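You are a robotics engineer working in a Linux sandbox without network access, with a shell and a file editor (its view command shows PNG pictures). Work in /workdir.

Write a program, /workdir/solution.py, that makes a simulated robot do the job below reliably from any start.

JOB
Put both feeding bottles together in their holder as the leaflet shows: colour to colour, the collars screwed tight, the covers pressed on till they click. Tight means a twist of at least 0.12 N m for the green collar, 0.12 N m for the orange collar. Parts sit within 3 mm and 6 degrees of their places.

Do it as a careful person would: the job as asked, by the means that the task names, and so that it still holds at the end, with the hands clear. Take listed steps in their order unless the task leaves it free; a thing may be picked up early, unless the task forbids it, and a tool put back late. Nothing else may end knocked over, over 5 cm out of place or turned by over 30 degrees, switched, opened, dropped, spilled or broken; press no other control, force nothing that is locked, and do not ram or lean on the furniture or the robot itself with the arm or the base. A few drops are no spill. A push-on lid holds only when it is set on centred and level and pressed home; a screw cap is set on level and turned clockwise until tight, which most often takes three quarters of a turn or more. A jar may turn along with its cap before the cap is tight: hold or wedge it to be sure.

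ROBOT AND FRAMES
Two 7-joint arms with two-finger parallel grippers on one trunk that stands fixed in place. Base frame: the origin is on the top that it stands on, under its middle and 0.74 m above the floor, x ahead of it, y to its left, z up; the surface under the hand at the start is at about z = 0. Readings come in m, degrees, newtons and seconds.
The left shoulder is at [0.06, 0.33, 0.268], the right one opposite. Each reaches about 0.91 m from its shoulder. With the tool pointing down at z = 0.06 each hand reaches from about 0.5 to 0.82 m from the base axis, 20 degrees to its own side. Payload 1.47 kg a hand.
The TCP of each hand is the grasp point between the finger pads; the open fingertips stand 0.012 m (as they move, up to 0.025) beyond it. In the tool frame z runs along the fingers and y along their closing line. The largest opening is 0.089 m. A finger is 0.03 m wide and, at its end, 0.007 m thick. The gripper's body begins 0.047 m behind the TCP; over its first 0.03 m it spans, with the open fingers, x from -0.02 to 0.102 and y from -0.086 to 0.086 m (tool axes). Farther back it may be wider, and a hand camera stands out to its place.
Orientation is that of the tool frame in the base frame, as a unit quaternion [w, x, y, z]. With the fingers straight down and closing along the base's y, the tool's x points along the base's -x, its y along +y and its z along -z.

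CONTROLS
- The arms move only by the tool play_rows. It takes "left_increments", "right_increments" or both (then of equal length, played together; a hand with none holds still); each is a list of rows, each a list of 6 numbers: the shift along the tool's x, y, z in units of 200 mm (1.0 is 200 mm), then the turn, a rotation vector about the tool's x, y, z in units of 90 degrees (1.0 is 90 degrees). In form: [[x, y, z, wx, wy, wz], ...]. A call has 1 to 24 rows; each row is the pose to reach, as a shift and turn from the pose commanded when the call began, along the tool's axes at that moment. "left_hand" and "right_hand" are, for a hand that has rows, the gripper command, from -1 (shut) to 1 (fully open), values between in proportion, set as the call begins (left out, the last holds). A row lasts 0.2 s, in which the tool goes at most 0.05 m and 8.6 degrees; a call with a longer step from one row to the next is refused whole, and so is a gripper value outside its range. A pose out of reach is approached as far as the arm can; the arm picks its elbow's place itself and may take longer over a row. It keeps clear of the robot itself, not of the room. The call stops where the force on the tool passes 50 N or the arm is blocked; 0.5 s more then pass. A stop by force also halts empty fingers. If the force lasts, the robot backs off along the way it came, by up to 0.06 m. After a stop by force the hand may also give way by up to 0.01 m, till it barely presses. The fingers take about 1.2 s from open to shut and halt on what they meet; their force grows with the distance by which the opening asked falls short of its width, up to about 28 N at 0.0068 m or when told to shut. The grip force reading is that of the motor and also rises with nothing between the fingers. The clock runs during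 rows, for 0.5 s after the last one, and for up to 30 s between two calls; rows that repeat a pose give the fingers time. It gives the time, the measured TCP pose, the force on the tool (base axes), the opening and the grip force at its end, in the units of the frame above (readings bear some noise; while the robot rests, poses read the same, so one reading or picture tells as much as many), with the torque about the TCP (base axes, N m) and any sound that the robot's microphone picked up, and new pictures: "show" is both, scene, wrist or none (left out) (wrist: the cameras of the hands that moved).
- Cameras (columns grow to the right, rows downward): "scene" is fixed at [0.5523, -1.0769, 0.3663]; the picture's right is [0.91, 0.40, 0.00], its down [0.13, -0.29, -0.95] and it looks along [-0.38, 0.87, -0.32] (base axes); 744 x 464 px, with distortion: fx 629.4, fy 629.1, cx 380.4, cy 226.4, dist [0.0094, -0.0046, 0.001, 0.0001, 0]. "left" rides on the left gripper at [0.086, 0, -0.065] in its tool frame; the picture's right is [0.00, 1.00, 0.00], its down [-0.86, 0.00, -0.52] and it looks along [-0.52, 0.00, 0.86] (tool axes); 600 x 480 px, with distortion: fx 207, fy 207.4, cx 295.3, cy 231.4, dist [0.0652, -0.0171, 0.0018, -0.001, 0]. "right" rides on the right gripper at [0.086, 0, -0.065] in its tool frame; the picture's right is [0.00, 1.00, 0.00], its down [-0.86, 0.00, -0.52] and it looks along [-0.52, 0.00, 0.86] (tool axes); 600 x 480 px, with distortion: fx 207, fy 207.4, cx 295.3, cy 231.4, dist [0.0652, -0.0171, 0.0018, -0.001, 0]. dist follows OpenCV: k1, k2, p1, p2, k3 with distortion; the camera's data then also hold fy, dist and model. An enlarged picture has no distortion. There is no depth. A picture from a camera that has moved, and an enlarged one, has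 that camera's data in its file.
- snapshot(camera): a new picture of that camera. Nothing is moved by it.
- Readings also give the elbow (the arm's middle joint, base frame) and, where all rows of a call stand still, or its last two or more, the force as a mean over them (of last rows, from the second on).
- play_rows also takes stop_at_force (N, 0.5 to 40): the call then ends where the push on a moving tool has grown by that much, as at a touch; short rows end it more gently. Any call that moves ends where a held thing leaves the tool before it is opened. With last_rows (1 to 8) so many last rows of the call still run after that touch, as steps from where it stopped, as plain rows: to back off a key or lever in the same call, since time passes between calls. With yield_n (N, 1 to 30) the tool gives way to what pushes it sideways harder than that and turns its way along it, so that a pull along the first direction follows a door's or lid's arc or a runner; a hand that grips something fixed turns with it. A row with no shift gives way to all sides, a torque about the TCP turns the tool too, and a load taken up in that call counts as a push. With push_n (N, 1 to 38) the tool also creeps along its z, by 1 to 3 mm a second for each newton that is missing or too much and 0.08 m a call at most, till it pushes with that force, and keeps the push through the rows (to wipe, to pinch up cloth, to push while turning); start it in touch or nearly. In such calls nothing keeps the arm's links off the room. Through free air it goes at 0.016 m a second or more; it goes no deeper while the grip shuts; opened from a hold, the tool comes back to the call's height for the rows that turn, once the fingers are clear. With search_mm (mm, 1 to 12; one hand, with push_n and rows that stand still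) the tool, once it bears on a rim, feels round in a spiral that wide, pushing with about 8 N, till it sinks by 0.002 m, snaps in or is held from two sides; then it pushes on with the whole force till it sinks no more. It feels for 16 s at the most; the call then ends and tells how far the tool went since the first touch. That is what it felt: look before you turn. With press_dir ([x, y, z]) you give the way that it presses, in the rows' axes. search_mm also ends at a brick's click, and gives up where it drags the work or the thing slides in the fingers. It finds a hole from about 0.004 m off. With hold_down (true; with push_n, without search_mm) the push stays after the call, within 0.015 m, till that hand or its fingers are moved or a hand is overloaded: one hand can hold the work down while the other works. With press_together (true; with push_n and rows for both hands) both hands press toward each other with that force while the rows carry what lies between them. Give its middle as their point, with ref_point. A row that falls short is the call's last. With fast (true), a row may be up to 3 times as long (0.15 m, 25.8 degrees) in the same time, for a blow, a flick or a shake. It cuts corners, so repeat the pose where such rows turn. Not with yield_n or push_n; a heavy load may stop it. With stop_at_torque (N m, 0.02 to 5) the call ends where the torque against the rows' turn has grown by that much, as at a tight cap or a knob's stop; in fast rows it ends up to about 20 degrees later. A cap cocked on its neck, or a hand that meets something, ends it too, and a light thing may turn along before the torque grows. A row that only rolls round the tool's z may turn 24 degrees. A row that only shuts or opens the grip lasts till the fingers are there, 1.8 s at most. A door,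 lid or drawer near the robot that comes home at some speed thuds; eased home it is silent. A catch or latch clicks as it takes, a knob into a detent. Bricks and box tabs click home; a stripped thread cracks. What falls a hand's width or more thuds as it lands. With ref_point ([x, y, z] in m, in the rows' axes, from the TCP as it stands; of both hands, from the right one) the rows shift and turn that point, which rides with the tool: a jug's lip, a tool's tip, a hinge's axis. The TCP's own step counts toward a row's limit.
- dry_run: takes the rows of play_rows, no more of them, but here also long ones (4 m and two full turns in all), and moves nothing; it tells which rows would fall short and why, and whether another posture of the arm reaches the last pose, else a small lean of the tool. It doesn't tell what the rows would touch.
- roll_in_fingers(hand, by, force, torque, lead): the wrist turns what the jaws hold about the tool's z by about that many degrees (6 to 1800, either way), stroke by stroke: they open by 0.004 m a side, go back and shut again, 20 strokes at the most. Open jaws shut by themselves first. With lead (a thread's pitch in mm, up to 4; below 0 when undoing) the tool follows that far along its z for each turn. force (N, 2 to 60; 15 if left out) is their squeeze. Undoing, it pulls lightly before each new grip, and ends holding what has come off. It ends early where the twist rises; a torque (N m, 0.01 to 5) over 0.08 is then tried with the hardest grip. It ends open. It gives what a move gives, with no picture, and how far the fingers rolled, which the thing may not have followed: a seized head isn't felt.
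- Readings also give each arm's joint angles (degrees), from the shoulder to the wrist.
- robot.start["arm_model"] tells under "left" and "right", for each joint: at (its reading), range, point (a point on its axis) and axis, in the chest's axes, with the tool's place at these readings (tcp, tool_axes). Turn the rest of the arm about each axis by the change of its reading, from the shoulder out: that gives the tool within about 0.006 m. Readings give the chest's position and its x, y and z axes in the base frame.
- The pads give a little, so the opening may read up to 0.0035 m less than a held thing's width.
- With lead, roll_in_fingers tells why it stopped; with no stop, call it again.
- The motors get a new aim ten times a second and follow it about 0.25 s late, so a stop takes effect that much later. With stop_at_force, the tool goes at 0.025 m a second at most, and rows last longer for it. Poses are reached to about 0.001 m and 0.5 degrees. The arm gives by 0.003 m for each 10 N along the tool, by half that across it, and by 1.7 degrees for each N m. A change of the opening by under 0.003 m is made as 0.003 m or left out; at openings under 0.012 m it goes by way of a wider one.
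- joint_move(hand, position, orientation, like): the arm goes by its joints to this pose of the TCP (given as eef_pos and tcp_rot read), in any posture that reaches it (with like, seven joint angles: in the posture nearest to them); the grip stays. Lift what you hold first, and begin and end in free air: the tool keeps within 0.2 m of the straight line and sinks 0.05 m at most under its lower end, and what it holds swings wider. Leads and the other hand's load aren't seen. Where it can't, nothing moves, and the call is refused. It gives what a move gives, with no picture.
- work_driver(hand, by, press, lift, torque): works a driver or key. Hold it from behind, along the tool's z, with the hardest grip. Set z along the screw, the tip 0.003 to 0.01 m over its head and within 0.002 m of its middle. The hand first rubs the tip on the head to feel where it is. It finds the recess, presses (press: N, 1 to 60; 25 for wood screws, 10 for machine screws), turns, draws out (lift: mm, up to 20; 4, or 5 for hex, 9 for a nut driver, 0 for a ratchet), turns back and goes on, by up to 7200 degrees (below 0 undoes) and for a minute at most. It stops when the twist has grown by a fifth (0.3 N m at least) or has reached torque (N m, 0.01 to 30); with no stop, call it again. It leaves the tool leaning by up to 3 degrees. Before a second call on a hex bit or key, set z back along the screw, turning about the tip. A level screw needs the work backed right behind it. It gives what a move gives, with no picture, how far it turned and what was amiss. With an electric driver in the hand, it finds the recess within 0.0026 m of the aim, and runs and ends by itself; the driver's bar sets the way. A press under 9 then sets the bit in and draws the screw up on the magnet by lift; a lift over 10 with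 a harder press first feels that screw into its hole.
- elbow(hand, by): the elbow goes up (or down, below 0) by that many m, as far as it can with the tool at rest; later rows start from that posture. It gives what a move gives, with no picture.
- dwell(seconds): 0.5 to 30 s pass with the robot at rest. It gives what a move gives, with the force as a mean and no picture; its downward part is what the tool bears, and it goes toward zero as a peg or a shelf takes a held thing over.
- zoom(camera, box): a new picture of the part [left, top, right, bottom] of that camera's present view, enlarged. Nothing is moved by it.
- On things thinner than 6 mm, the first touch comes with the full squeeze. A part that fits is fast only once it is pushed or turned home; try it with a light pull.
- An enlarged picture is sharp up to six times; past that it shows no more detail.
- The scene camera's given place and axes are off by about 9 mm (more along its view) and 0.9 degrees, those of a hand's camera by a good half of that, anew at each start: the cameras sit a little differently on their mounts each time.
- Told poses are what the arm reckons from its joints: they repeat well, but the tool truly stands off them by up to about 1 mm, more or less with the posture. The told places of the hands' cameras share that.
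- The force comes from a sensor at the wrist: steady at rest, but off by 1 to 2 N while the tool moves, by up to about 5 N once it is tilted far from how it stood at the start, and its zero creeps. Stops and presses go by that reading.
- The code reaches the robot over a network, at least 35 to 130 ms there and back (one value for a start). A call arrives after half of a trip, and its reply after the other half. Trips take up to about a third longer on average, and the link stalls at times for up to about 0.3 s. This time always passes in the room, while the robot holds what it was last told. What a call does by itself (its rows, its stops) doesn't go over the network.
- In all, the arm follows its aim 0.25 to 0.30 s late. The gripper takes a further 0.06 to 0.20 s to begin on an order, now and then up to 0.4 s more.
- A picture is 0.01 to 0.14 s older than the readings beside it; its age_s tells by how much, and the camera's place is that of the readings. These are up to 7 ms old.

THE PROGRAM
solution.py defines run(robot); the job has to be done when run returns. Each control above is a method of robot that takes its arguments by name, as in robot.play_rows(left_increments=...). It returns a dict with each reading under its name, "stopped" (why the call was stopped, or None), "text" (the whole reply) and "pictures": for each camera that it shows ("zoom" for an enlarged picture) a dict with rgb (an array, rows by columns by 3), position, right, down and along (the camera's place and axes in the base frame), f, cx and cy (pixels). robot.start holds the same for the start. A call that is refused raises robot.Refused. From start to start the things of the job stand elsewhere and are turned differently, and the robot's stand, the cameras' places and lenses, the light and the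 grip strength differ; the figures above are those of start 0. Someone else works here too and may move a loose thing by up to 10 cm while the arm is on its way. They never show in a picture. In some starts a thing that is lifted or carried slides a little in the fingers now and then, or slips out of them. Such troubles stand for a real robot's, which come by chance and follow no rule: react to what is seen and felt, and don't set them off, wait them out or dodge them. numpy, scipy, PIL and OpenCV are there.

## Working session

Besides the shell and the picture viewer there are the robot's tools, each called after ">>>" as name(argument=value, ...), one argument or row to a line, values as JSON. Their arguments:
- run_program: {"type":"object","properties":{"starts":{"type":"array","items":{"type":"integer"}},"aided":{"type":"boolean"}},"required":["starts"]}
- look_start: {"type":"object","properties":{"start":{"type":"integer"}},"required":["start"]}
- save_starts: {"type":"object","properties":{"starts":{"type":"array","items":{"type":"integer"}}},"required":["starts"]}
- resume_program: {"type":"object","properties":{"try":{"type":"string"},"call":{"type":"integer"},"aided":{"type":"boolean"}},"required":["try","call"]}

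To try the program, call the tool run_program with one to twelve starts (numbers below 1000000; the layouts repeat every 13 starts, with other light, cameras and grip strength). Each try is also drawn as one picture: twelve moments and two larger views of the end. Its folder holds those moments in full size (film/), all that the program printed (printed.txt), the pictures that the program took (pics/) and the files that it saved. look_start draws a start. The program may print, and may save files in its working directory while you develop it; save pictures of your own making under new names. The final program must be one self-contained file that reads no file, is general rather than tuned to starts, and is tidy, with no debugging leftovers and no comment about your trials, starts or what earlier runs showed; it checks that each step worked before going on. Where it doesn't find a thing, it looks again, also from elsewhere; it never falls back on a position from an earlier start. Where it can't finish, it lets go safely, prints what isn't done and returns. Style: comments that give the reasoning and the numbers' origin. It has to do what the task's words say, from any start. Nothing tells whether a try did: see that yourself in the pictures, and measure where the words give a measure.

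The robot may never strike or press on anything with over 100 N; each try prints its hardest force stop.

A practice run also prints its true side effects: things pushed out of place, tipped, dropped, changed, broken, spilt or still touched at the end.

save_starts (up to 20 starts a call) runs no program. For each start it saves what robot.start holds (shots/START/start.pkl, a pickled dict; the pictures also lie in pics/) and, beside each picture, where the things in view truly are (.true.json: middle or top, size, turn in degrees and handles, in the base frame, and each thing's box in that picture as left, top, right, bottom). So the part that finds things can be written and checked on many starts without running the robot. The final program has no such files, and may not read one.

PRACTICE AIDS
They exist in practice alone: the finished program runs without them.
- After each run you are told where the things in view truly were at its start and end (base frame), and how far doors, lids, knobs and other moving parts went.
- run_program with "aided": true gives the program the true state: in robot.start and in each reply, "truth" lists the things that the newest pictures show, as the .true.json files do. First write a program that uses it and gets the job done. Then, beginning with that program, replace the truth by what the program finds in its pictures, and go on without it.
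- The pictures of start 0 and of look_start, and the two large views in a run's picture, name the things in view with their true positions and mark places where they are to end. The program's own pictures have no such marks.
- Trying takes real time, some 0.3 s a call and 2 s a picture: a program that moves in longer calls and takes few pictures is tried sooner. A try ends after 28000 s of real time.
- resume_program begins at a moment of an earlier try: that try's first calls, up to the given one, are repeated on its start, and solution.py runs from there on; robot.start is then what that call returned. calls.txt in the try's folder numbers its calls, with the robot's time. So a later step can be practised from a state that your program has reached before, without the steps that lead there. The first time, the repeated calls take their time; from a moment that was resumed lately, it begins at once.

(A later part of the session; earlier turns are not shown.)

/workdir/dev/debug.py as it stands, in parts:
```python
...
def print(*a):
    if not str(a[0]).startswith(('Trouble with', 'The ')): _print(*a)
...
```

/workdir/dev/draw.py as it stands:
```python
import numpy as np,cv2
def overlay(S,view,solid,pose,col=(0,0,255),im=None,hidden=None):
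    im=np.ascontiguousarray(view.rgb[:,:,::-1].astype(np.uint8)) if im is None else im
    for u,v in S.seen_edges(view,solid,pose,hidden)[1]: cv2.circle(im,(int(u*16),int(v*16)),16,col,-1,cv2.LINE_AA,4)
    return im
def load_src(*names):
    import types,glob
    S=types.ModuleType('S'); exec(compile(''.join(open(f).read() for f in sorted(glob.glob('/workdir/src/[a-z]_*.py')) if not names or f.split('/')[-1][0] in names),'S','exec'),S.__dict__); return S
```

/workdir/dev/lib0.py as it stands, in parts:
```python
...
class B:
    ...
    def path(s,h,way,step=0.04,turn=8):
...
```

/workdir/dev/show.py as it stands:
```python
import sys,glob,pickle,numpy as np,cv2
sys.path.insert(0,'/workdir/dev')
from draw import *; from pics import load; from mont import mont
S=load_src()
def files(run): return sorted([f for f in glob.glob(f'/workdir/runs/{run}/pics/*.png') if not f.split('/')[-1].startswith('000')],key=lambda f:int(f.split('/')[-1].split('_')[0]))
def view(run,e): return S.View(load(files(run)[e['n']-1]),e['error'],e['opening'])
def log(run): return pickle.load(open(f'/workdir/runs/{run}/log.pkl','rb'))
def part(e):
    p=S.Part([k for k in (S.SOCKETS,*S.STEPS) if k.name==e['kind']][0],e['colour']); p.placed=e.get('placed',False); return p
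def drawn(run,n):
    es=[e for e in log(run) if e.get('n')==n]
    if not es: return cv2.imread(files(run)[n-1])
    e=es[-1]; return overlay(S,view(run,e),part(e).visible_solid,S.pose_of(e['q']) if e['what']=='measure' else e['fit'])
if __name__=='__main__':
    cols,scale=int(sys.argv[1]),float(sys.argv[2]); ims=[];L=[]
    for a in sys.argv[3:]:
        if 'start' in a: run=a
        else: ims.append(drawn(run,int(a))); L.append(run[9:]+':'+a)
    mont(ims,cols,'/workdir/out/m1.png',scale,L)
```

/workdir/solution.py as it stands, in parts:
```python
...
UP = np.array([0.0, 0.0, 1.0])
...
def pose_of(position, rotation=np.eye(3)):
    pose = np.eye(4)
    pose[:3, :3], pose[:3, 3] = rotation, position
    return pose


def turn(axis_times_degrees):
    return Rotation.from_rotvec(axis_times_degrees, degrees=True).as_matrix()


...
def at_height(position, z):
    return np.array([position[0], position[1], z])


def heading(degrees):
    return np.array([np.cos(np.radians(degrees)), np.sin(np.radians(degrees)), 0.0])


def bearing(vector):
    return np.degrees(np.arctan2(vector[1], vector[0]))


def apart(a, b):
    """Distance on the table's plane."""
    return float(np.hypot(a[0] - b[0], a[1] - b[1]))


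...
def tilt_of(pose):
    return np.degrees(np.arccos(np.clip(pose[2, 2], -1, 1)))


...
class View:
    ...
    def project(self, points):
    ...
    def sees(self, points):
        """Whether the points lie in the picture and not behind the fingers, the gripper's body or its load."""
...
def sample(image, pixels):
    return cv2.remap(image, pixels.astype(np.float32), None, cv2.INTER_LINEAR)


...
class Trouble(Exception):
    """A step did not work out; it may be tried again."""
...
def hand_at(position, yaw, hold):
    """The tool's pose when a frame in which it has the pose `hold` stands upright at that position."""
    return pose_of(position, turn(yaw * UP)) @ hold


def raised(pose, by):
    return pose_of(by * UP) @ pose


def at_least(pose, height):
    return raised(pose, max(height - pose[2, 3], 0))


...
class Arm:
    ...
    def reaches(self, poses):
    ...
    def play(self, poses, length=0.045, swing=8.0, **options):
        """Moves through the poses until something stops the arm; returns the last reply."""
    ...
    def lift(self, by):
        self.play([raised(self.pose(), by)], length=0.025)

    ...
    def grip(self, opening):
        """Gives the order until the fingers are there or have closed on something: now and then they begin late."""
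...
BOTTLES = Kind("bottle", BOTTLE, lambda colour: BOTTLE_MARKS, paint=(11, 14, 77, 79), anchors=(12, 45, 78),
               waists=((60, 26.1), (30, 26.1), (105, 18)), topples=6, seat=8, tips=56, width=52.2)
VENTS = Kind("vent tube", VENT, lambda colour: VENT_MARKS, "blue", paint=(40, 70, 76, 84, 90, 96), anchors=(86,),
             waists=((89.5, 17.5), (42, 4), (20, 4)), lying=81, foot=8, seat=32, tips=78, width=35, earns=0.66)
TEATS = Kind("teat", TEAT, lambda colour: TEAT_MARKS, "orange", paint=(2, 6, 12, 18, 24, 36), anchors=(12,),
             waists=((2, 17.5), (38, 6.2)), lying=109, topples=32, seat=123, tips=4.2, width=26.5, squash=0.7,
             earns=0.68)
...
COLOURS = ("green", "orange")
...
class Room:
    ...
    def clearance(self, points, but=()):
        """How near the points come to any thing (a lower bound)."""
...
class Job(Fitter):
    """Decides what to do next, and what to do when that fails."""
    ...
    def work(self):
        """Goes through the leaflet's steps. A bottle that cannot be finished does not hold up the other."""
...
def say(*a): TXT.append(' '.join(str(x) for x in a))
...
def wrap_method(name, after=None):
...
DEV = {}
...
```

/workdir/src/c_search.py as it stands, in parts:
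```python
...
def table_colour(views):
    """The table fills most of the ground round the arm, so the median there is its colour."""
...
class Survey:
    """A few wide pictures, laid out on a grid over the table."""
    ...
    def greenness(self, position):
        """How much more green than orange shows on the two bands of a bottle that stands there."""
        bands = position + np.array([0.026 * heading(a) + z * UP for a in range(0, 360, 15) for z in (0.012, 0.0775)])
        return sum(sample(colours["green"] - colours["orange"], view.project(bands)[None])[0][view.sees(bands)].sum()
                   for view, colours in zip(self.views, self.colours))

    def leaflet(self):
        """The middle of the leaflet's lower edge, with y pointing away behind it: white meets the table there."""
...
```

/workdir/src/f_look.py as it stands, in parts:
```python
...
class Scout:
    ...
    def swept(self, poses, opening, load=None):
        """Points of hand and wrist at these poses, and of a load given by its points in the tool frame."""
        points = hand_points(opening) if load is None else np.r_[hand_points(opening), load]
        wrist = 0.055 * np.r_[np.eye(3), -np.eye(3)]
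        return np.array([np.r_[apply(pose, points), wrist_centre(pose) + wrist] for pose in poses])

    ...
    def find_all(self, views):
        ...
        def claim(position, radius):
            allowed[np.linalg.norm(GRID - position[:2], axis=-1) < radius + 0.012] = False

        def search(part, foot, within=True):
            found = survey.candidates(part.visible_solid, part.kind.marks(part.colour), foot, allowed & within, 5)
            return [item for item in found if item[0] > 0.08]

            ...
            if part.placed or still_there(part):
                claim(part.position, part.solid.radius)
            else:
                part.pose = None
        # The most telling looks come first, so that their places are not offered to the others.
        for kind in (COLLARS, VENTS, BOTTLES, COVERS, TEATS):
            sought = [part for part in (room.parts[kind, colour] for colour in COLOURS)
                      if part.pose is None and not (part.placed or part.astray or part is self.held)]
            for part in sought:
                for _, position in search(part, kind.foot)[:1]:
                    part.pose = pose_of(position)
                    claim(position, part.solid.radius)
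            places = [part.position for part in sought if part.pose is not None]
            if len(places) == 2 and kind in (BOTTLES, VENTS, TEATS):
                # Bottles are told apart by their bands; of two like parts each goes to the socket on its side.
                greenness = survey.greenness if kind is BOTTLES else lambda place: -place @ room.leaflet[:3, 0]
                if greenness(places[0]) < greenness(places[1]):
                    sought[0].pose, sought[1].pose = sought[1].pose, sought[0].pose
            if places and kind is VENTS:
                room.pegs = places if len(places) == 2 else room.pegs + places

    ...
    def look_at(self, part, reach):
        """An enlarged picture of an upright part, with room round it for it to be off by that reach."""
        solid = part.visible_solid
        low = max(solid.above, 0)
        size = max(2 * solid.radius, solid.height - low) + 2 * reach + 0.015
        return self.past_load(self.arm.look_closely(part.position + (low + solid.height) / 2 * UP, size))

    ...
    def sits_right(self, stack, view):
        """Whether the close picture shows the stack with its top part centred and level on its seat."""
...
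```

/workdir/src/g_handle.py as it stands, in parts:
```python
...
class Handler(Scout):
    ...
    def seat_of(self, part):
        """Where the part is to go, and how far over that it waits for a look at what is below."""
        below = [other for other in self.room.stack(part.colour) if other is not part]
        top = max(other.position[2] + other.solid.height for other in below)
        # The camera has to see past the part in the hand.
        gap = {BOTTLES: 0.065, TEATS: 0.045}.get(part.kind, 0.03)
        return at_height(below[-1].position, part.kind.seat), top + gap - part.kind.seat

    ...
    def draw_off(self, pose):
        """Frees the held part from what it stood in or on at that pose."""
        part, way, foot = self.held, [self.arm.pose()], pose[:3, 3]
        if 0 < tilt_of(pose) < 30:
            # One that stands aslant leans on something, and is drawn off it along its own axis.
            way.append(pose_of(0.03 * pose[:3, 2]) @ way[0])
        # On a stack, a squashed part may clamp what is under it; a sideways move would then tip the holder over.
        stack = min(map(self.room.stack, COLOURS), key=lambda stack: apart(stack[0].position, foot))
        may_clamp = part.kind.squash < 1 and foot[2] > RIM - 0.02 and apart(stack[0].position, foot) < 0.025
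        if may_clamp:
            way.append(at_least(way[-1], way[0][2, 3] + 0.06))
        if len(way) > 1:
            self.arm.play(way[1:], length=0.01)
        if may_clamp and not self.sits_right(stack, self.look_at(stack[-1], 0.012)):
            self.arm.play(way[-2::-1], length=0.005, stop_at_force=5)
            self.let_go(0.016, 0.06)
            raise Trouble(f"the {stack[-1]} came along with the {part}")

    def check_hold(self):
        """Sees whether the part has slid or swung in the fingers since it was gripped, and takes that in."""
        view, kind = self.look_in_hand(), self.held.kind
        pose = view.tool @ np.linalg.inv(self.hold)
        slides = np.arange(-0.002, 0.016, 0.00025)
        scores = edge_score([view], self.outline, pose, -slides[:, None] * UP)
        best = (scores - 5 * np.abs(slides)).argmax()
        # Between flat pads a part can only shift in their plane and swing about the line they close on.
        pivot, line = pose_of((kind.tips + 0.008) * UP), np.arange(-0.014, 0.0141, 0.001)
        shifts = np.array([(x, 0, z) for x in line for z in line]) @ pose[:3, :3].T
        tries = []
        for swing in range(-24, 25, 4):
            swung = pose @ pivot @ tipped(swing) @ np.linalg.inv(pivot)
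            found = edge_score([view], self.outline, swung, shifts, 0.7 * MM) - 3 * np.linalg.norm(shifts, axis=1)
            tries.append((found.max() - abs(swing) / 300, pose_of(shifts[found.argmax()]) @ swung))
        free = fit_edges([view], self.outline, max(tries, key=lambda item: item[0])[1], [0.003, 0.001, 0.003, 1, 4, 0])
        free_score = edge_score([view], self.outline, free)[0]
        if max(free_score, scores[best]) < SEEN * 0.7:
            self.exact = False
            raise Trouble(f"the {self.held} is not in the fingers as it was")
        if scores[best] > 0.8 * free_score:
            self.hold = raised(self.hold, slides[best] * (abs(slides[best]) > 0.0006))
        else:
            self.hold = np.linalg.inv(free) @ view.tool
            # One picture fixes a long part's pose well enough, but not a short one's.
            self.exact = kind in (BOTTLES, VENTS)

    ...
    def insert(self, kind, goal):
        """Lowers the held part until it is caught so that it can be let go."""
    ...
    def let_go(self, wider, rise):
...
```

View /workdir/runs/055_start113/film.png

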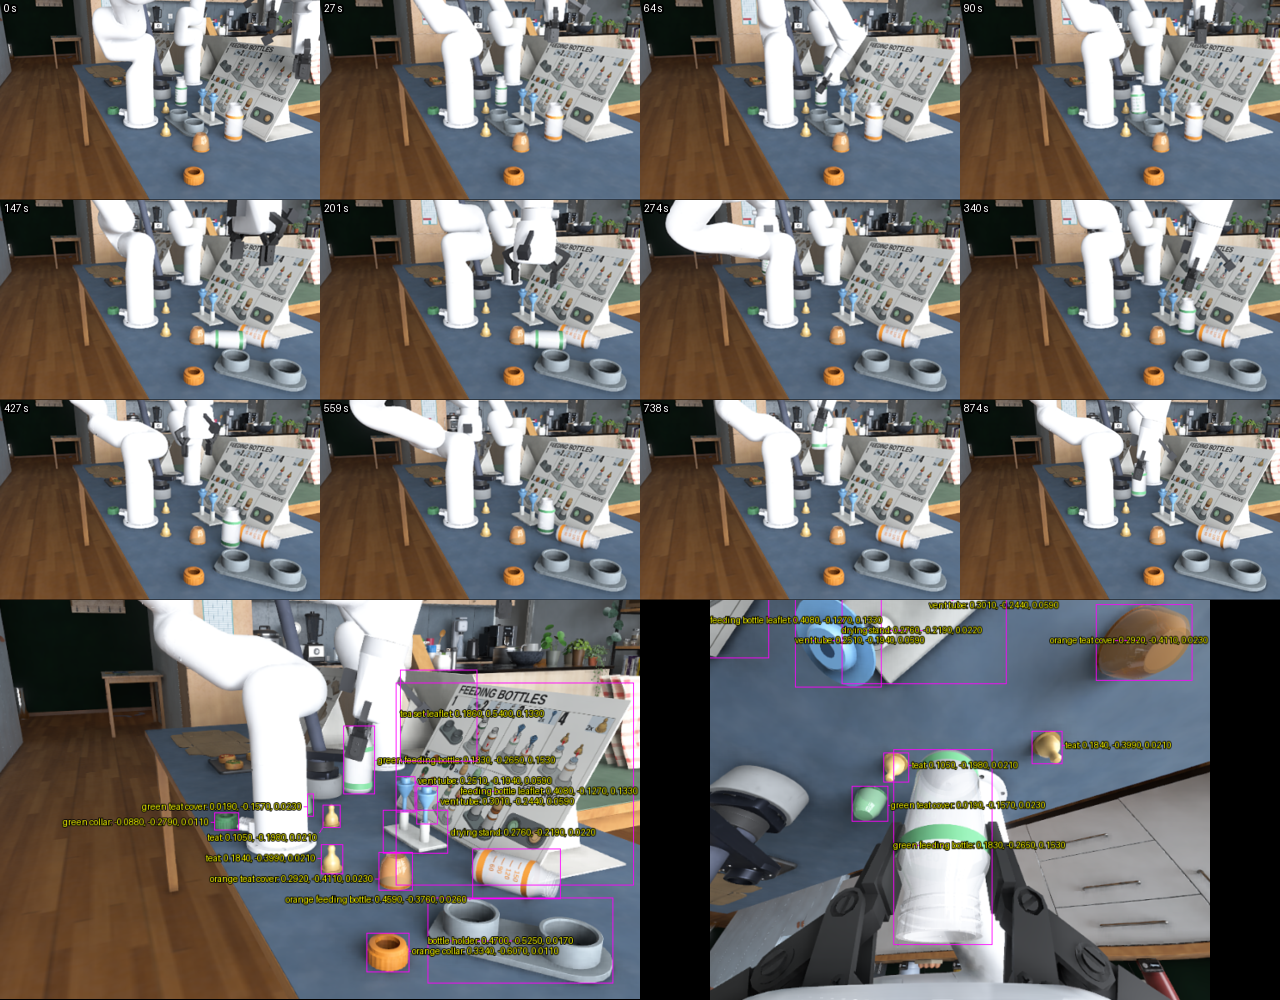

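```bash
cd /workdir; sed -n 93,125p runs/055_start113/log.txt | cut -c1-250; cat src/d_arm.py
```

```text
pick_fallen green bottle #112
    #113 t=124.3 [5, 0.51] p=[ 173.1 -253.4  198.2] tw=-101 ln=47.9 F=[-0.1, 3.2, 0.5] T=-0.14 w=66.7 g=0.1 e=476  
    #114 t=125.5 [3] p=[ 172.5 -253.1  155.4] tw=-102 ln=47.8 F=[-0.5, 3.4, 0.6] T=-0.09 w=66.7 g=0.1 e=495  
    #115 t=128.5 [12, 6] p=[ 172.4 -252.6   98.1] tw=-102 ln=47.9 F=[-0.5, 3.3, 0.3] T=-0.1 w=66.7 g=0.1 e=523  
    #116 t=130.5 [1, -1.0] p=[ 172.7 -252.1   98.3] tw=-102 ln=47.9 F=[0.8, 4.2, 0.5] T=-0.11 w=52.1 g=26.9 e=523  
    #117 t=131.9 [4] p=[ 168.8 -247.2  127.3] tw=-104 ln=47.6 F=[-0.4, 3.5, -2.8] T=-0.11 w=50.8 g=23.9 e=509  
set_down green bottle #117
    #119 t=138.2 [20] p=[ 428.9 -526.5  146. ] tw=0 ln=36.2 F=[-1.3, 3.2, -3.0] T=-0.2 w=50.8 g=23.7 e=562  
    #120 t=139.3 [2] p=[ 427.6 -525.7  141.5] tw=0 ln=36.2 F=[-1.5, 3.1, -0.5] T=-0.19 w=50.8 g=23.4 e=563  
    #121 t=141.2 [13, 4] p=[ 427.7 -526.   119.1] tw=0 ln=36.4 F=[-1.2, 2.9, -0.4] T=-0.17 w=50.8 g=24.1 e=562 ['stopped in row 7 (right hand): the force on the tool changed by as much as was asked; the commanded pose now l'] 
    #122 t=142.7 [1, 0.71] p=[ 428.  -526.4  118.9] tw=0 ln=36.0 F=[-1.3, 3.0, 0.2] T=-0.18 w=75.6 g=0.1 e=562  
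    #123 t=145.0 [4] p=[ 427.9 -525.8  217.6] tw=0 ln=36.0 F=[-1.2, 2.9, 0.2] T=-0.18 w=75.6 g=0.0 e=536  
    #125 t=146.9 [6, 1.0] p=[ 430.5 -526.8  275. ] tw=70 ln=0.4 F=[0.1, -0.5, -0.5] T=0.0 w=88.8 g=0.0 e=527  
    #128 t=149.8 [11, 1.0] p=[ 430.6 -527.8  274.1] tw=-70 ln=0.2 F=[-0.1, -0.3, -0.3] T=0.0 w=88.8 g=0.0 e=560  
  inspect: nothing at [ 430.4 -526.9  114.5] [22, 23] [([0.373, -0.423, 0.025], 91), ([0.46, -0.373, 0.025], 91)]
  TROUBLE the green bottle is not where it was let go
    #130 t=168.1 [] p=[ 430.6 -527.9  274.2] tw=-70 ln=0.2 F=[-0.1, -0.4, -0.2] T=0.0 w=88.8 g=0.1 e=560  
look_round  #130
    #131 t=169.3 [3] p=[ 431.1 -527.4  340.4] tw=-70 ln=0.4 F=[0.0, -0.2, -0.3] T=0.0 w=88.8 g=0.2 e=559  
    #132 t=171.6 [] p=[ 386.5 -482.1  359.9] tw=0 ln=0.2 F=[-0.1, 0.3, -0.2] T=0.0 w=88.8 g=0.0 e=559  
    #133 t=173.4 [5, 1.0] p=[ 363.2 -634.5  299.9] tw=0 ln=0.3 F=[-0.1, -0.1, -0.6] T=0.0 w=88.8 g=0.1 e=566  
    #135 t=176.7 [13, 1.0] p=[ 331.1 -140.3  300.8] tw=-0 ln=0.2 F=[-0.3, -0.2, -0.2] T=0.0 w=88.8 g=0.1 e=542  
    #137 t=178.5 [5, 1.0] p=[152.7 -77.2 240. ] tw=0 ln=0.2 F=[0.0, 0.2, -0.4] T=0.01 w=88.8 g=0.0 e=492  
    #139 t=180.2 [6, 1.0] p=[   2.5 -110.8  222.8] tw=-1 ln=0.1 F=[0.1, -0.2, -0.4] T=0.01 w=88.8 g=0.0 e=423 ["right hand out of reach, approached as far as the arm can: row 5 (row 5: the arm would meet the robot's body; "] 
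    #141 t=183.8 [14, 1.0] p=[ 408.5 -359.4  299.7] tw=-0 ln=0.2 F=[-0.7, -0.1, -0.2] T=0.0 w=88.8 g=0.0 e=555  
  found ['socg [181, -265]', 'soco [261, -342]', 'veng [250, -194]', 'veno [300, -244]', 'teag [103, -198]', 'teao [184, -399]', 'colg [-90, -279]', 'colo [334, -607]', 'covg [17, -157]', 'covo [293, -410]'] missing ['green bottle', 'orange bottle']
search_for green bottle #142
    #144 t=191.8 [7, 1.0] p=[ 340.8 -452.2  199.8] tw=70 ln=0.1 F=[-0.3, 0.0, -0.7] T=0.0 w=88.8 g=0.0 e=544  
    #147 t=194.7 [11, 1.0] p=[ 339.4 -452.4  200.3] tw=-70 ln=0.2 F=[-0.1, 0.3, -0.3] T=0.01 w=88.8 g=0.1 e=542  
  inspect green bottle pics[29, 30] at [ 340. -452.   10.] -> mid [ 372.2 -423.9   25.6] tilt 91 to -167 s=0.62 6s true [ 373. -423.   25.] tilt 91
pick_fallen green bottle #149
    #150 t=203.5 [10, 0.47] p=[ 363.8 -425.8  134.6] tw=31 ln=30.0 F=[-0.8, 2.2, -0.5] T=-0.18 w=64.8 g=0.0 e=518  
    #151 t=204.7 [3] p=[ 363.3 -426.4   91.6] tw=31 ln=30.0 F=[-0.8, 1.9, -0.3] T=-0.14 w=64.8 g=0.0 e=539  


# ---------------------------------------------------------------- the arm

OPEN = 0.089
SHOULDER = BASE + 0.268 * UP
DOWN = np.diag([1.0, -1.0, -1.0])       # fingers down, the camera's side toward x


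class Trouble(Exception):
    """A step did not work out; it may be tried again."""


class Dropped(Trouble):
    """The part is no longer in the hand."""


def hand_at(position, yaw, hold):
    """The tool's pose when a frame in which it has the pose `hold` stands upright at that position."""
    return pose_of(position, turn(yaw * UP)) @ hold


def raised(pose, by):
    return pose_of(by * UP) @ pose


def at_least(pose, height):
    return raised(pose, max(height - pose[2, 3], 0))


def difference(a, b):
    """The shift and the rotation vector (degrees) from pose a to pose b, along a's axes."""
    step = np.linalg.inv(a) @ b
    return step[:3, 3], Rotation.from_matrix(step[:3, :3]).as_rotvec(degrees=True)


def in_steps(start, poses, length, swing):
    """The straight way through the poses, cut into steps of at most that length and swing."""
    steps = []
    for pose in poses:
        shift, rotation = difference(start, pose)
        count = int(max(np.linalg.norm(shift) / length, np.linalg.norm(rotation) / swing)) + 1
        steps += [start @ pose_of(shift * i / count, turn(rotation * i / count)) for i in range(1, count + 1)]
        start = pose
    return steps


def arc(start, goal):
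    """Poses on a way round the arm's foot, the wrist turning the way that keeps its last joint in range."""
    def polar(pose):
        out, yaw = pose[:3, 3] - BASE, bearing(pose[:3, 0])
        values = [np.hypot(out[0], out[1]), wrap(bearing(out) - 45) + 45, out[2], wrap(yaw - bearing(out))]
        return np.r_[values, Rotation.from_matrix(turn(-yaw * UP) @ pose[:3, :3] @ DOWN).as_rotvec(degrees=True)]

    a, b, mast = polar(start), polar(goal), bearing(MAST - BASE)
    swing = abs(b[1] - a[1]) + abs(b[3] - a[3])
    poses = []
    for share in np.linspace(0, 1, min(int(swing / 15) + 2, 14))[1:]:
        radius, side, z, twist, *lean = a + share * (b - a)
        # Nearer than 0.2 m to its foot the arm cannot turn the hand freely, so the way bulges outward.
        radius += max(0.2 - radius, 0) * min(3 * share, 3 - 3 * share, 1) * min(swing / 60, 1)
        # Farther out than that, the camera would not get past the mast.
        if share < 1 and min(a[1], b[1]) < mast < max(a[1], b[1]):
            radius = min(radius, 0.2 + 0.006 * max(abs(side - mast) - 15, 0))
        pose = pose_of(BASE + radius * heading(side) + z * UP, turn((side + twist) * UP) @ turn(lean) @ DOWN)
        while share < 1 and elbow_room(pose) < 0.025:
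            pose = pose_of(0.005 * heading(side)) @ pose
        poses.append(pose)
    return poses


class Arm:
    """The right arm, which does all the work, and its camera."""

    def __init__(self, robot):
        self.robot, self.state = robot, robot.start
        self.lens = robot.start["pictures"]["right"]
        self.camera_error = np.eye(4)
        self.clicks = 0         # how many the microphone has picked up

    def call(self, control, **arguments):
        try:
            reply = getattr(self.robot, control)(**arguments)
        except self.robot.Refused as refusal:
            raise Trouble(f"{control} was refused: {refusal}") from None
        if "right_eef_pos" in reply:
            self.state = reply
        self.clicks += any(word in str(reply.get("heard")) for word in ("snap", "click"))
        if "left the tool" in (reply.get("stopped") or ""):
            raise Dropped("the part slipped out of the fingers")
        return reply

    def pose(self, hand="right"):
        w, x, y, z = self.state[hand + "_tcp_rot"]
        return pose_of(self.state[hand + "_eef_pos"], Rotation.from_quat([x, y, z, w]).as_matrix())

    @property
    def opening(self):
        return self.state["right_width"]

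    def rows(self, poses, hand="right"):
        steps = (difference(self.pose(hand), pose) for pose in poses)
        return [np.r_[shift / 0.2, rotation / 90].tolist() for shift, rotation in steps]

    def reaches(self, poses):
        # A dry run takes 24 rows; the first ones, high up in the air, are thinned out if need be.
        while len(poses) > 24:
            poses = poses[1:8:2] + poses[8:]
        try:
            return "fall short" not in self.call("dry_run", right_increments=self.rows(poses))["text"]
        except Trouble:
            return False

    def play(self, poses, length=0.045, swing=8.0, **options):
        """Moves through the poses until something stops the arm; returns the last reply."""
        steps = in_steps(self.pose(), poses, length, swing)
        if options.get("fast"):
            steps.append(steps[-1])
        while True:
            reply = self.call("play_rows", right_increments=self.rows(steps[:22]), **options)
            steps = steps[22:]
            if reply["stopped"] or not steps:
                return reply
            steps = in_steps(self.pose(), steps[:1], length, swing) + steps[1:]

    def move(self, poses, opening=None, **options):
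        """A move through free air, which has to arrive."""
        if opening is not None:
            options["right_hand"] = 2 * opening / OPEN - 1
        if options.get("fast"):
            options.update(length=0.07, swing=16.0)
        reply = self.play(poses, **options)
        shift, rotation = difference(self.pose(), poses[-1])
        if reply["stopped"] or np.linalg.norm(shift) > 0.008 or np.linalg.norm(rotation) > 3:
            raise Trouble(f"the arm did not arrive ({reply['stopped'] or 'out of reach'})")

    def lift(self, by):
        self.play([raised(self.pose(), by)], length=0.025)

    def push_down(self, force, poses=None, **options):
        """Presses straight down with that force, standing still or moving through the poses."""
        rows = [[0] * 6] * 12 if poses is None else self.rows(poses)
        return self.call("play_rows", right_increments=rows, push_n=force, press_dir=(-self.pose()[2, :3]).tolist(),
                         **options)

    def grip(self, opening):
        """Gives the order until the fingers are there or have closed on something: now and then they begin late."""
        for _ in range(4):
            try:
                self.call("play_rows", right_increments=[[0] * 6], right_hand=2 * opening / OPEN - 1)
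            except Dropped:
                continue    # a soft part that gives way under the pads stops the call just like one that slips out
            if abs(self.opening - opening) < 0.004 or self.holds() and self.opening > opening:
                return

    def holds(self):
        """Whether something is between the pads. At rest the motor is idle, unless they are shut on each other."""
        return self.state["right_grip_force"] > 1 and self.opening > 0.003

    def look(self):
        return View(self.call("snapshot", camera="right")["pictures"]["right"], self.camera_error, self.opening)

    def look_closely(self, point, size):
        """An enlarged picture that shows a ball of that diameter round the point."""
        camera = self.pose() @ MOUNT
        wide = View(dict(self.lens, position=camera[:3, 3], right=camera[:3, 0], down=camera[:3, 1],
                         along=camera[:3, 2]), self.camera_error, self.opening)
        whole = np.array(wide.rgb.shape[1::-1])
        half = whole / 2 * np.clip(size * wide.pixels_per_metre(point) / whole[1], 1 / 6, 1)
        middle = np.clip(wide.project(point), half, whole - half)
        reply = self.call("zoom", camera="right", box=[int(v) for v in np.r_[middle - half, middle + half]])
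        return View(reply["pictures"]["zoom"], self.camera_error, self.opening)


def hand_points(opening):
    """Points on the hand's skin in the tool frame, from the data sheet and from side views of it."""
    pad, tip = opening / 2, fingertip(opening)
    finger = [(pad, tip), (pad + 0.007, tip), (pad + 0.011, tip - 0.015), (pad + 0.015, tip - 0.03),
              (pad + 0.024, tip - 0.045), (pad + 0.042, tip - 0.06), (pad + 0.042, tip - 0.085)]
    points = [(x, side * y, z) for y, z in finger for x in (-0.015, 0, 0.015) for side in (-1, 1)]
    slices = [(-0.022, 0.022, 0.05, -0.047), (-0.032, 0.032, 0.052, -0.08),         # body
              (-0.04, 0.04, 0.052, -0.12), (-0.045, 0.045, 0.045, -0.17), (-0.06, 0.06, 0.06, -0.23),
              (0.07, 0.09, 0.018, -0.047), (0.065, 0.102, 0.018, -0.058),           # camera and its stick
              (0.04, 0.102, 0.018, -0.082),
              (-0.065, -0.035, 0.02, -0.07), (-0.065, -0.035, 0.02, -0.12)]         # box at the back
    for back, front, half, z in slices:
        points += product(np.linspace(back, front, 4), np.linspace(-half, half, int(half / 0.008) + 1), [z])
    return np.array(points)


def wrist_centre(pose):
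    """Where the fifth and sixth joints meet: 0.247 m behind the TCP and 76 mm off its axis, toward the arm's foot."""
    along, middle = pose[:3, 2], apply(pose, -0.247 * UP)
    inward = unit(at_height(BASE - middle, 0))
    return middle + 0.076 * unit(inward - (inward @ along) * along)


def elbow_room(pose):
    """How far the wrist is from the 0.134 m off the shoulder at which the elbow is at its end."""
    return np.linalg.norm(wrist_centre(pose) - SHOULDER) - 0.134


def is_cramped(pose):
    """Nearer in than this, the arm swings its elbow aside and moves are apt to stick."""
    return elbow_room(pose) < 0.009


def is_stretched(pose):
    """Upper arm and forearm are 0.649 m long together."""
    return np.linalg.norm(wrist_centre(pose) - SHOULDER) > 0.64
```

```bash
cd /workdir; sed -n 85,222p src/c_search.py; sed -n 150,163p src/a_geometry.py; cat dev/x2.py
```

```text
    return index[..., 0], index[..., 1]


class Survey:
    """A few wide pictures, laid out on a grid over the table."""

    def __init__(self, views, table, hidden=None):
        self.views, self.table, self.hidden = views, table, hidden
        self.colours = [colour_maps(view, table) for view in views]
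        self.layers = {}

    def layer(self, index, height):
        """Pixels of the grid lifted to that height (mm), and where the view sees it from near enough."""
        view = self.views[index]
        if (index, height) not in self.layers:
            if len(self.layers) > 30:
                self.layers.clear()
            points = np.dstack([GRID, np.full(GRID.shape[:2], height * MM)])
            coarse, eye = points[1::3, 1::3], view.camera[:3, 3]
            seen = view.sees(coarse) & (np.linalg.norm(coarse - eye, axis=-1) < 0.6)
            if self.hidden is not None:
                seen &= ~self.hidden(eye, coarse)
            seen = cv2.resize(seen.astype(np.float32), GRID.shape[1::-1], interpolation=cv2.INTER_NEAREST)
            self.layers[index, height] = view.project(points).astype(np.float32), seen
        return self.layers[index, height]

    def share(self, index, colour_map, height, inner, outer):
        """How much of a ring round each cell has the colour in that view. Lengths are in mm."""
        pixels, seen = self.layer(index, round(height))
        line = np.arange(-15, 16) * CELL / MM
        radius = np.hypot(line, line[:, None])
        ring = ((radius >= inner) & (radius <= outer)).astype(np.float32)
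        return cv2.filter2D(sample(colour_map, pixels) * seen, -1, ring / ring.sum()).clip(0, 1)

    def likeness(self, marks, foot):
        """For each cell, how much a part with these marks seems to stand there."""
        scores = []
        for index, colours in enumerate(self.colours):
            score = 1.0
            for colour, height, inner, outer, enough in marks:
                share = self.share(index, colours[colour], height + foot / MM, inner, outer)
                score = score * (np.minimum(share / enough, 1) if enough else 1 - share)
            scores.append(score)
        # The two best views count: in the others the part may be hidden.
        return np.sort(scores, axis=0)[-2:].mean(0)

    def nearest_views(self, point):
        near = sorted(self.views, key=lambda view: apart(view.camera[:3, 3], point))
        return [view for view in near if view.sees(point[None])[0]][:2]

    def candidates(self, solid, marks, foot, allowed, count=4):
        """The likeliest places of a part as (merit, position), checked against its outline."""
        score = self.likeness(marks, foot) * allowed
        found = []
        for _ in range(count):
            cell = np.unravel_index(score.argmax(), score.shape)
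            if score[cell] < 0.12:
                break
            near = self.nearest_views(at_height(GRID[cell], foot + solid.height))
            position, edges = fit_standing(near, solid, at_height(GRID[cell], foot), 0.008, self.hidden)
            found.append((score[cell] * max(edges, 0), position))
            score = score * (np.linalg.norm(GRID - GRID[cell], axis=-1) > 0.03)
        return sorted(found, key=lambda item: -item[0])

    def table_top(self):
        """The cells that lie well inside the table's edges."""
        cells = np.argwhere(self.likeness([("table", 0, 0, 16, 1)], 0) > 0.9)
        top = cv2.fillConvexPoly(np.zeros(GRID.shape[:2], np.uint8), cv2.convexHull(cells[:, ::-1].astype(np.int32)), 1)
        return np.pad(top[1:-1, 1:-1], 1) > 0

    def patches(self, maps, allowed, count=4):
        """Points over the allowed cells where two views agree on a patch; `maps` tell which pixels count."""
        heights, scores = range(10, 170, 10), []
        for height in heights:
            shares = [self.share(index, colour_map, height, 0, 14) for index, colour_map in enumerate(maps)]
            # Low places come first: that is where things come to rest.
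            scores.append(np.sqrt(np.sort(shares, axis=0)[-2:].prod(0)) * (1 - height / 600))
        scores, found = np.array(scores) * allowed, []
        while len(found) < count and scores.max() > 0.08:
            level, *cell = np.unravel_index(scores.argmax(), scores.shape)
            found.append(at_height(GRID[tuple(cell)], heights[level] * MM))
            scores *= np.linalg.norm(GRID - GRID[tuple(cell)], axis=-1) > 0.035
        return found

    def greenness(self, position):
        """How much more green than orange shows on the two bands of a bottle that stands there."""
        bands = position + np.array([0.026 * heading(a) + z * UP for a in range(0, 360, 15) for z in (0.012, 0.0775)])
        return sum(sample(colours["green"] - colours["orange"], view.project(bands)[None])[0][view.sees(bands)].sum()
                   for view, colours in zip(self.views, self.colours))

    def leaflet(self):
        """The middle of the leaflet's lower edge, with y pointing away behind it: white meets the table there."""
        layers = [self.layer(index, 4) for index in range(len(self.views))]
        white = sum(sample(colours["white"], pixels) * seen for colours, (pixels, seen) in zip(self.colours, layers))
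        white = white / np.maximum(sum(seen for _, seen in layers), 1)
        line = np.arange(-64, 65) * CELL
        best = -1, None
        for angle in np.arange(-120, 30, 1.5):
            along = np.abs(line[:, None] * heading(angle)[0] + line * heading(angle)[1]) - LEAFLET_WIDTH / 2
            behind = line[:, None] * heading(angle + 90)[0] + line * heading(angle + 90)[1]
            strip = ramp(np.abs(behind), 0, CELL) * ramp(np.abs(behind), 0.018, 0.014) * (along < 0.04)
            kernel = strip * np.where((behind > 0) & (along < 0), 1, -1)
            score = cv2.filter2D(white, -1, (kernel / strip.sum()).astype(np.float32))
            cell = np.unravel_index(score.argmax(), score.shape)
            if score[cell] > best[0]:
                best = score[cell], pose_of(at_height(GRID[cell], 0), turn(angle * UP))
        return best[1]


def leaflet_hides(leaflet, eye, points):
    slope = np.degrees(np.arctan2(LEAFLET_HEIGHT, LEAFLET_DEPTH))
    to_board = np.linalg.inv(leaflet @ pose_of(np.zeros(3), turn([slope, 0, 0])))
    return ray_hits_box(apply(to_board, eye), apply(to_board, points), [-LEAFLET_WIDTH / 2, 0.005, -0.01],
                        [LEAFLET_WIDTH / 2, np.hypot(LEAFLET_HEIGHT, LEAFLET_DEPTH), 0])


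def calibrate(views, solid, position):
    """How the camera truly sits, from pictures of one part taken all round it, and each one's edge score then."""
    poses = [pose_of(fit_standing([view], solid, position, 0.022)[0]) for view in views]
    found = np.zeros(8)
    for _ in range(2):
        poses = [fit_edges([view], solid, pose, [0.01, 0.01, 0.01, 0, 0, 0]) for view, pose in zip(views, poses)]
        matches = [match_edges(view, solid, pose, 0.8 * MM) for view, pose in zip(views, poses)]

        def misfit(guess):
            # The data sheet's tolerances (5 mm, half a degree) hold what the pictures leave open.
            place, parts = position + at_height(guess[6:] * MM, 0), [guess[:3] / 20, guess[3:6] / 2]
            for view, (points, pixels, normals, weights) in zip(views, matches):
                view.error = pose_of(guess[:3] * MM, turn(guess[3:6]))
                off = ((view.project(place + points) - pixels) * normals).sum(1)
                parts.append(weights * off / view.pixels_per_metre(place) / (5 * MM))
            return np.concatenate(parts)

        found = least_squares(misfit, found, loss="soft_l1", f_scale=0.1).x
        misfit(found)
        poses = [pose_of(position + at_height(found[6:] * MM, 0))] * len(views)
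    return views[0].error, [edge_score([view], solid, poses[0])[0] for view in views]
        off = np.hypot(eye[0] + share * way[:, :1], eye[1] + share * way[:, 1:2])
        return ((off < self.radius_at(heights) + 1.5 * MM) & (share > 0) & (share < 1)).any(1)


# The parts' sizes, measured in enlarged pictures.
BOTTLE = Solid([(23, 0), (26.1, 3.8), (26.1, 82.2), (18, 96.2), (18, 112.2)],
               rings=[(18, 112.2), (15.3, 112.2), (26.2, 7.9), (26.2, 17.4), (26.2, 74.2), (26.2, 81.9)])
VENT = Solid([(4, 0), (4, 62), (13.7, 80), (13.7, 87.9), (17.5, 88), (17.5, 91.1), (9, 91.2), (9, 99.5), (7.5, 101.1)],
             rings=[(2.9, 101.1), (7.5, 101.1), (17.5, 91.1)])
TEAT = Solid([(17.5, 0), (17.5, 2.6), (13.3, 2.7), (13.3, 13.3), (10.9, 19.5), (5.4, 25.4), (5, 31), (6.2, 36.1),
              (3.7, 41.1)], rings=[(17.5, 2.6)])
COLLAR = Solid([(23.3, 0), (23.3, 15.5), (20.9, 16.1), (20.9, 21.7)], rings=[(14.1, 21.7), (19.5, 0)])
COVER = Solid([(24.7, 0), (24.6, 10.5), (21, 34.3), (14, 45.7)], rings=[(14, 45.7)])
SOCKET = Solid([(32.6, 0), (32.6, 34.2)], rings=[(32.6, 34.2), (28.8, 34.2)], above=30)
DROPS = {}
def exp(self, part):
    if not DROPS:
        DROPS['rng'] = rng = np.random.default_rng(int(abs(self.arm.camera_error[0, 3]) * 1e4) + DEV.get('seed', 0))
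        for k in STEPS:
            if rng.random() < DEV.get('p', {}).get(k.name, 1): DROPS[k, COLOURS[rng.integers(2)]] = rng.uniform(0.2, 0.9)
    if not (self.held is part and self.exact and (part.kind, part.colour) in DROPS): return
    share = DROPS.pop((part.kind, part.colour))
    yaw = self.seat_yaw(part, self.hold, False)
    yaw = self.seat_yaw(part, self.hold, True) if yaw is None else yaw
    seat, wait = self.seat_of(part)
    way = self.route(raised(hand_at(seat, yaw, self.hold), wait))
    steps = in_steps(self.arm.pose(), in_steps(self.arm.pose(), way[:1], 0.025, 8) + way, 0.03, 8)
    n = min(int(share * len(steps)), len(steps) - 1)
    self.arm.move(steps[:n + 1])
    try: self.arm.play(steps[n + 1:n + 4] or steps[-1:], right_hand=min(2 * (max(self.arm.opening, 2 * part.solid.radius) + 0.008) / OPEN - 1, 1))
    except Dropped: pass
    say(f'TESTDROP {part} share {share:.2f} at', self.arm.pose()[:3, 3] * 1e3)
    raise Dropped('TEST drop')
```

```bash
cd /workdir; cat > dev/t21.py <<'E'
import sys,glob,pickle,numpy as np
sys.path.insert(0,'/workdir/dev')
from show import *
from multiprocessing import Pool
def one(run):
    try: L=log(run)
    except Exception: return []
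    out=[]
    for sv in [e for e in L if e['what']=='survey'][:2]:
        views=[view(run,v) for v in sv['views'][:5]]
        s=S.Survey(views,S.table_colour(views))
        for k,c,pose,placed in sv['parts']:
            if k=='bottle' and pose is not None and not placed: out.append((c,float(s.greenness(pose[:3,3])),run))
    return out
if __name__=='__main__':
    runs=[r.split('/')[-1] for pat in sys.argv[1:] for r in sorted(glob.glob(f'/workdir/runs/{pat}*'))]
    with Pool(4) as P: R=sum(P.map(one,runs),[])
    for c in ('green','orange'):
        a=np.array([r[1] for r in R if r[0]==c]); print(c,len(a),np.round(np.percentile(a,[0,2,10,50,90,98,100]),1))
E
python3 dev/t21.py 026 027 028 029 030 042 046 054 055
```

```text
green 152 [ 7.7 15.  23.1 46.1 64.1 70.5 77.5]
orange 151 [-92.5 -87.3 -73.9 -50.2 -23.8 -15.7 -10.8]
```

```bash
cd /workdir; python3 - <<'E'
import sys; sys.path.insert(0,'dev'); from ed import *
old=open('src/g_handle.py').read()
a=old.index('        part, way, foot = self.held, [self.arm.pose()], pose[:3, 3]'); b=old.index('    def check_hold(self):')
sub('g',old[a:b],'''        part, way, foot = self.held, [self.arm.pose()], pose[:3, 3]
        stack = min(map(self.room.stack, COLOURS), key=lambda stack: apart(stack[0].position, foot))
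        on_stack, aslant = apart(stack[0].position, foot) < 0.025, 0 < tilt_of(pose) < 30
        if aslant and on_stack and part.kind is BOTTLES:
            # Cocked in a socket, a bottle is wedged fast; turned upright, it is free.
            yaw = bearing((way[0] @ np.linalg.inv(self.hold))[:3, 0])
            way.append(hand_at(at_height(stack[0].position, foot[2]), yaw, self.hold))
        elif aslant:
            # It leans on something, and is drawn off that along its own axis.
            way.append(pose_of(0.03 * pose[:3, 2]) @ way[0])
        # Off a stack it may bring along what is under it, and a sideways move would then wreck the work.
        way += [at_least(way[-1], way[0][2, 3] + 0.07)] * bool(on_stack)
        if len(way) > 1:
            self.arm.play(way[1:], length=0.005, swing=3, stop_at_force=8)
        if on_stack and not self.sits_right(stack, self.look_at(stack[-1], 0.012)):
            self.arm.play(way[-2::-1], length=0.005, stop_at_force=5)
            self.let_go(0.016, 0.06)
            raise Trouble(f"the {stack[-1]} came along with the {part}")

''')
old=open('src/f_look.py').read()
a=old.index('            for part in sought:\n'); b=old.index('            if places and kind is VENTS:')
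sub('f',old[a:b],'''            for part in sought:
                # Bottles differ only in their bands.
                found = [position for _, position in search(part, kind.foot)
                         if kind is not BOTTLES or survey.band_colour(position) == part.colour]
                for position in found[:1]:
                    part.pose = pose_of(position)
                    claim(position, part.solid.radius)
            places = [part.position for part in sought if part.pose is not None]
            # Of two like parts each goes to the socket on its side.
            if len(places) == 2 and kind in (VENTS, TEATS) and (places[0] - places[1]) @ room.leaflet[:3, 0] > 0:
                sought[0].pose, sought[1].pose = sought[1].pose, sought[0].pose
''')
old=open('src/c_search.py').read()
a=old.index('    def greenness(self, position):'); b=old.index('    def leaflet(self):')
sub('c',old[a:b],'''    def band_colour(self, position):
        """The colour that shows more on the two bands of a bottle that stands there."""
        bands = position + np.array([0.026 * heading(a) + z * UP for a in range(0, 360, 15) for z in (0.012, 0.0775)])
        green = sum(sample(colours["green"] - colours["orange"], view.project(bands)[None])[0][view.sees(bands)].sum()
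                    for view, colours in zip(self.views, self.colours))
        return "green" if green > 0 else "orange"

''')
E
dev/build.sh final; awk 'length>120' solution.py
cat > dev/x7.py <<'E'
X = dict(rng=None, left={})
_ins = Job.insert
def insert(self, kind, goal):
    part = self.held
    if X['rng'] is None:
        X['rng'] = np.random.default_rng(int(abs(self.arm.camera_error[0, 3]) * 1e5) + DEV.get('seed', 0))
        X['left'] = {c: list(DEV['what']) for c in COLOURS}
    rng = X['rng']
    if kind is BOTTLES and X['left'][part.colour]:
        what = X['left'][part.colour].pop(0)
        seat = self.seat_of(part)[0]; now = goal @ np.linalg.inv(self.hold)
        for _ in range(20):
            side = rng.uniform(0, 360); tilt = rng.uniform(7, 16) if what == 'wedge' else rng.uniform(0, 8)
            z = 0.036 if what == 'wedge' else rng.uniform(0.05, 0.1)
            tool = pose_of(at_height(seat, z) + (what != 'wedge') * rng.uniform(0, 0.004) * heading(rng.uniform(0, 360)), turn(tilt * heading(side)) @ now[:3, :3]) @ self.hold
            if self.room.clearance(self.swept([tool, raised(tool, -0.02), raised(tool, 0.05)], 0.07), [part] + self.room.stack(part.colour)) > 0.005 and self.arm.reaches([raised(tool, 0.03), raised(tool, -0.02)]): break
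        self.arm.play([raised(tool, 0.02 * (what == 'wedge'))], length=0.02)
        if what == 'wedge': self.arm.play([raised(tool, -0.025)], length=0.003, stop_at_force=rng.uniform(2, 5))
        say('TESTWEDGE', part, what, round(tilt), 'foot', (self.arm.pose() @ np.linalg.inv(self.hold))[:3, 3] * 1e3)
        self.arm.grip(0.075)
        self.arm.lift(0.08)
        raise Trouble('TEST drop')
    _ins(self, kind, goal)
Job.insert = insert
def a_draw(self, r, pose):
    views, p0, q, s = N['fit']
    if views[0].n == N['pic'] and min(apart(self.room.stack(c)[0].position, pose[:3, 3]) for c in COLOURS) < 0.025:
        say(f"  DRAW pic{views[0].n} score={s:.2f} ln={180-tilt_of(self.arm.pose()):.0f} F={self.arm.state['right_ft_force'][2]}", [(t['name'][:12], t['foot_top_z'][0], t['tilt']) for t in N['truth'] if apart(t['centre'], pose[:3, 3]) < 0.08])
wrap_method('draw_off', a_draw)
E
dev/build.sh "troubles=12, clock=700, what=('wedge', 'drop'), until=lambda self, part: part.kind is VENTS" dev/x7.py
```

```text
2011 solution.py
2196 solution.py
```

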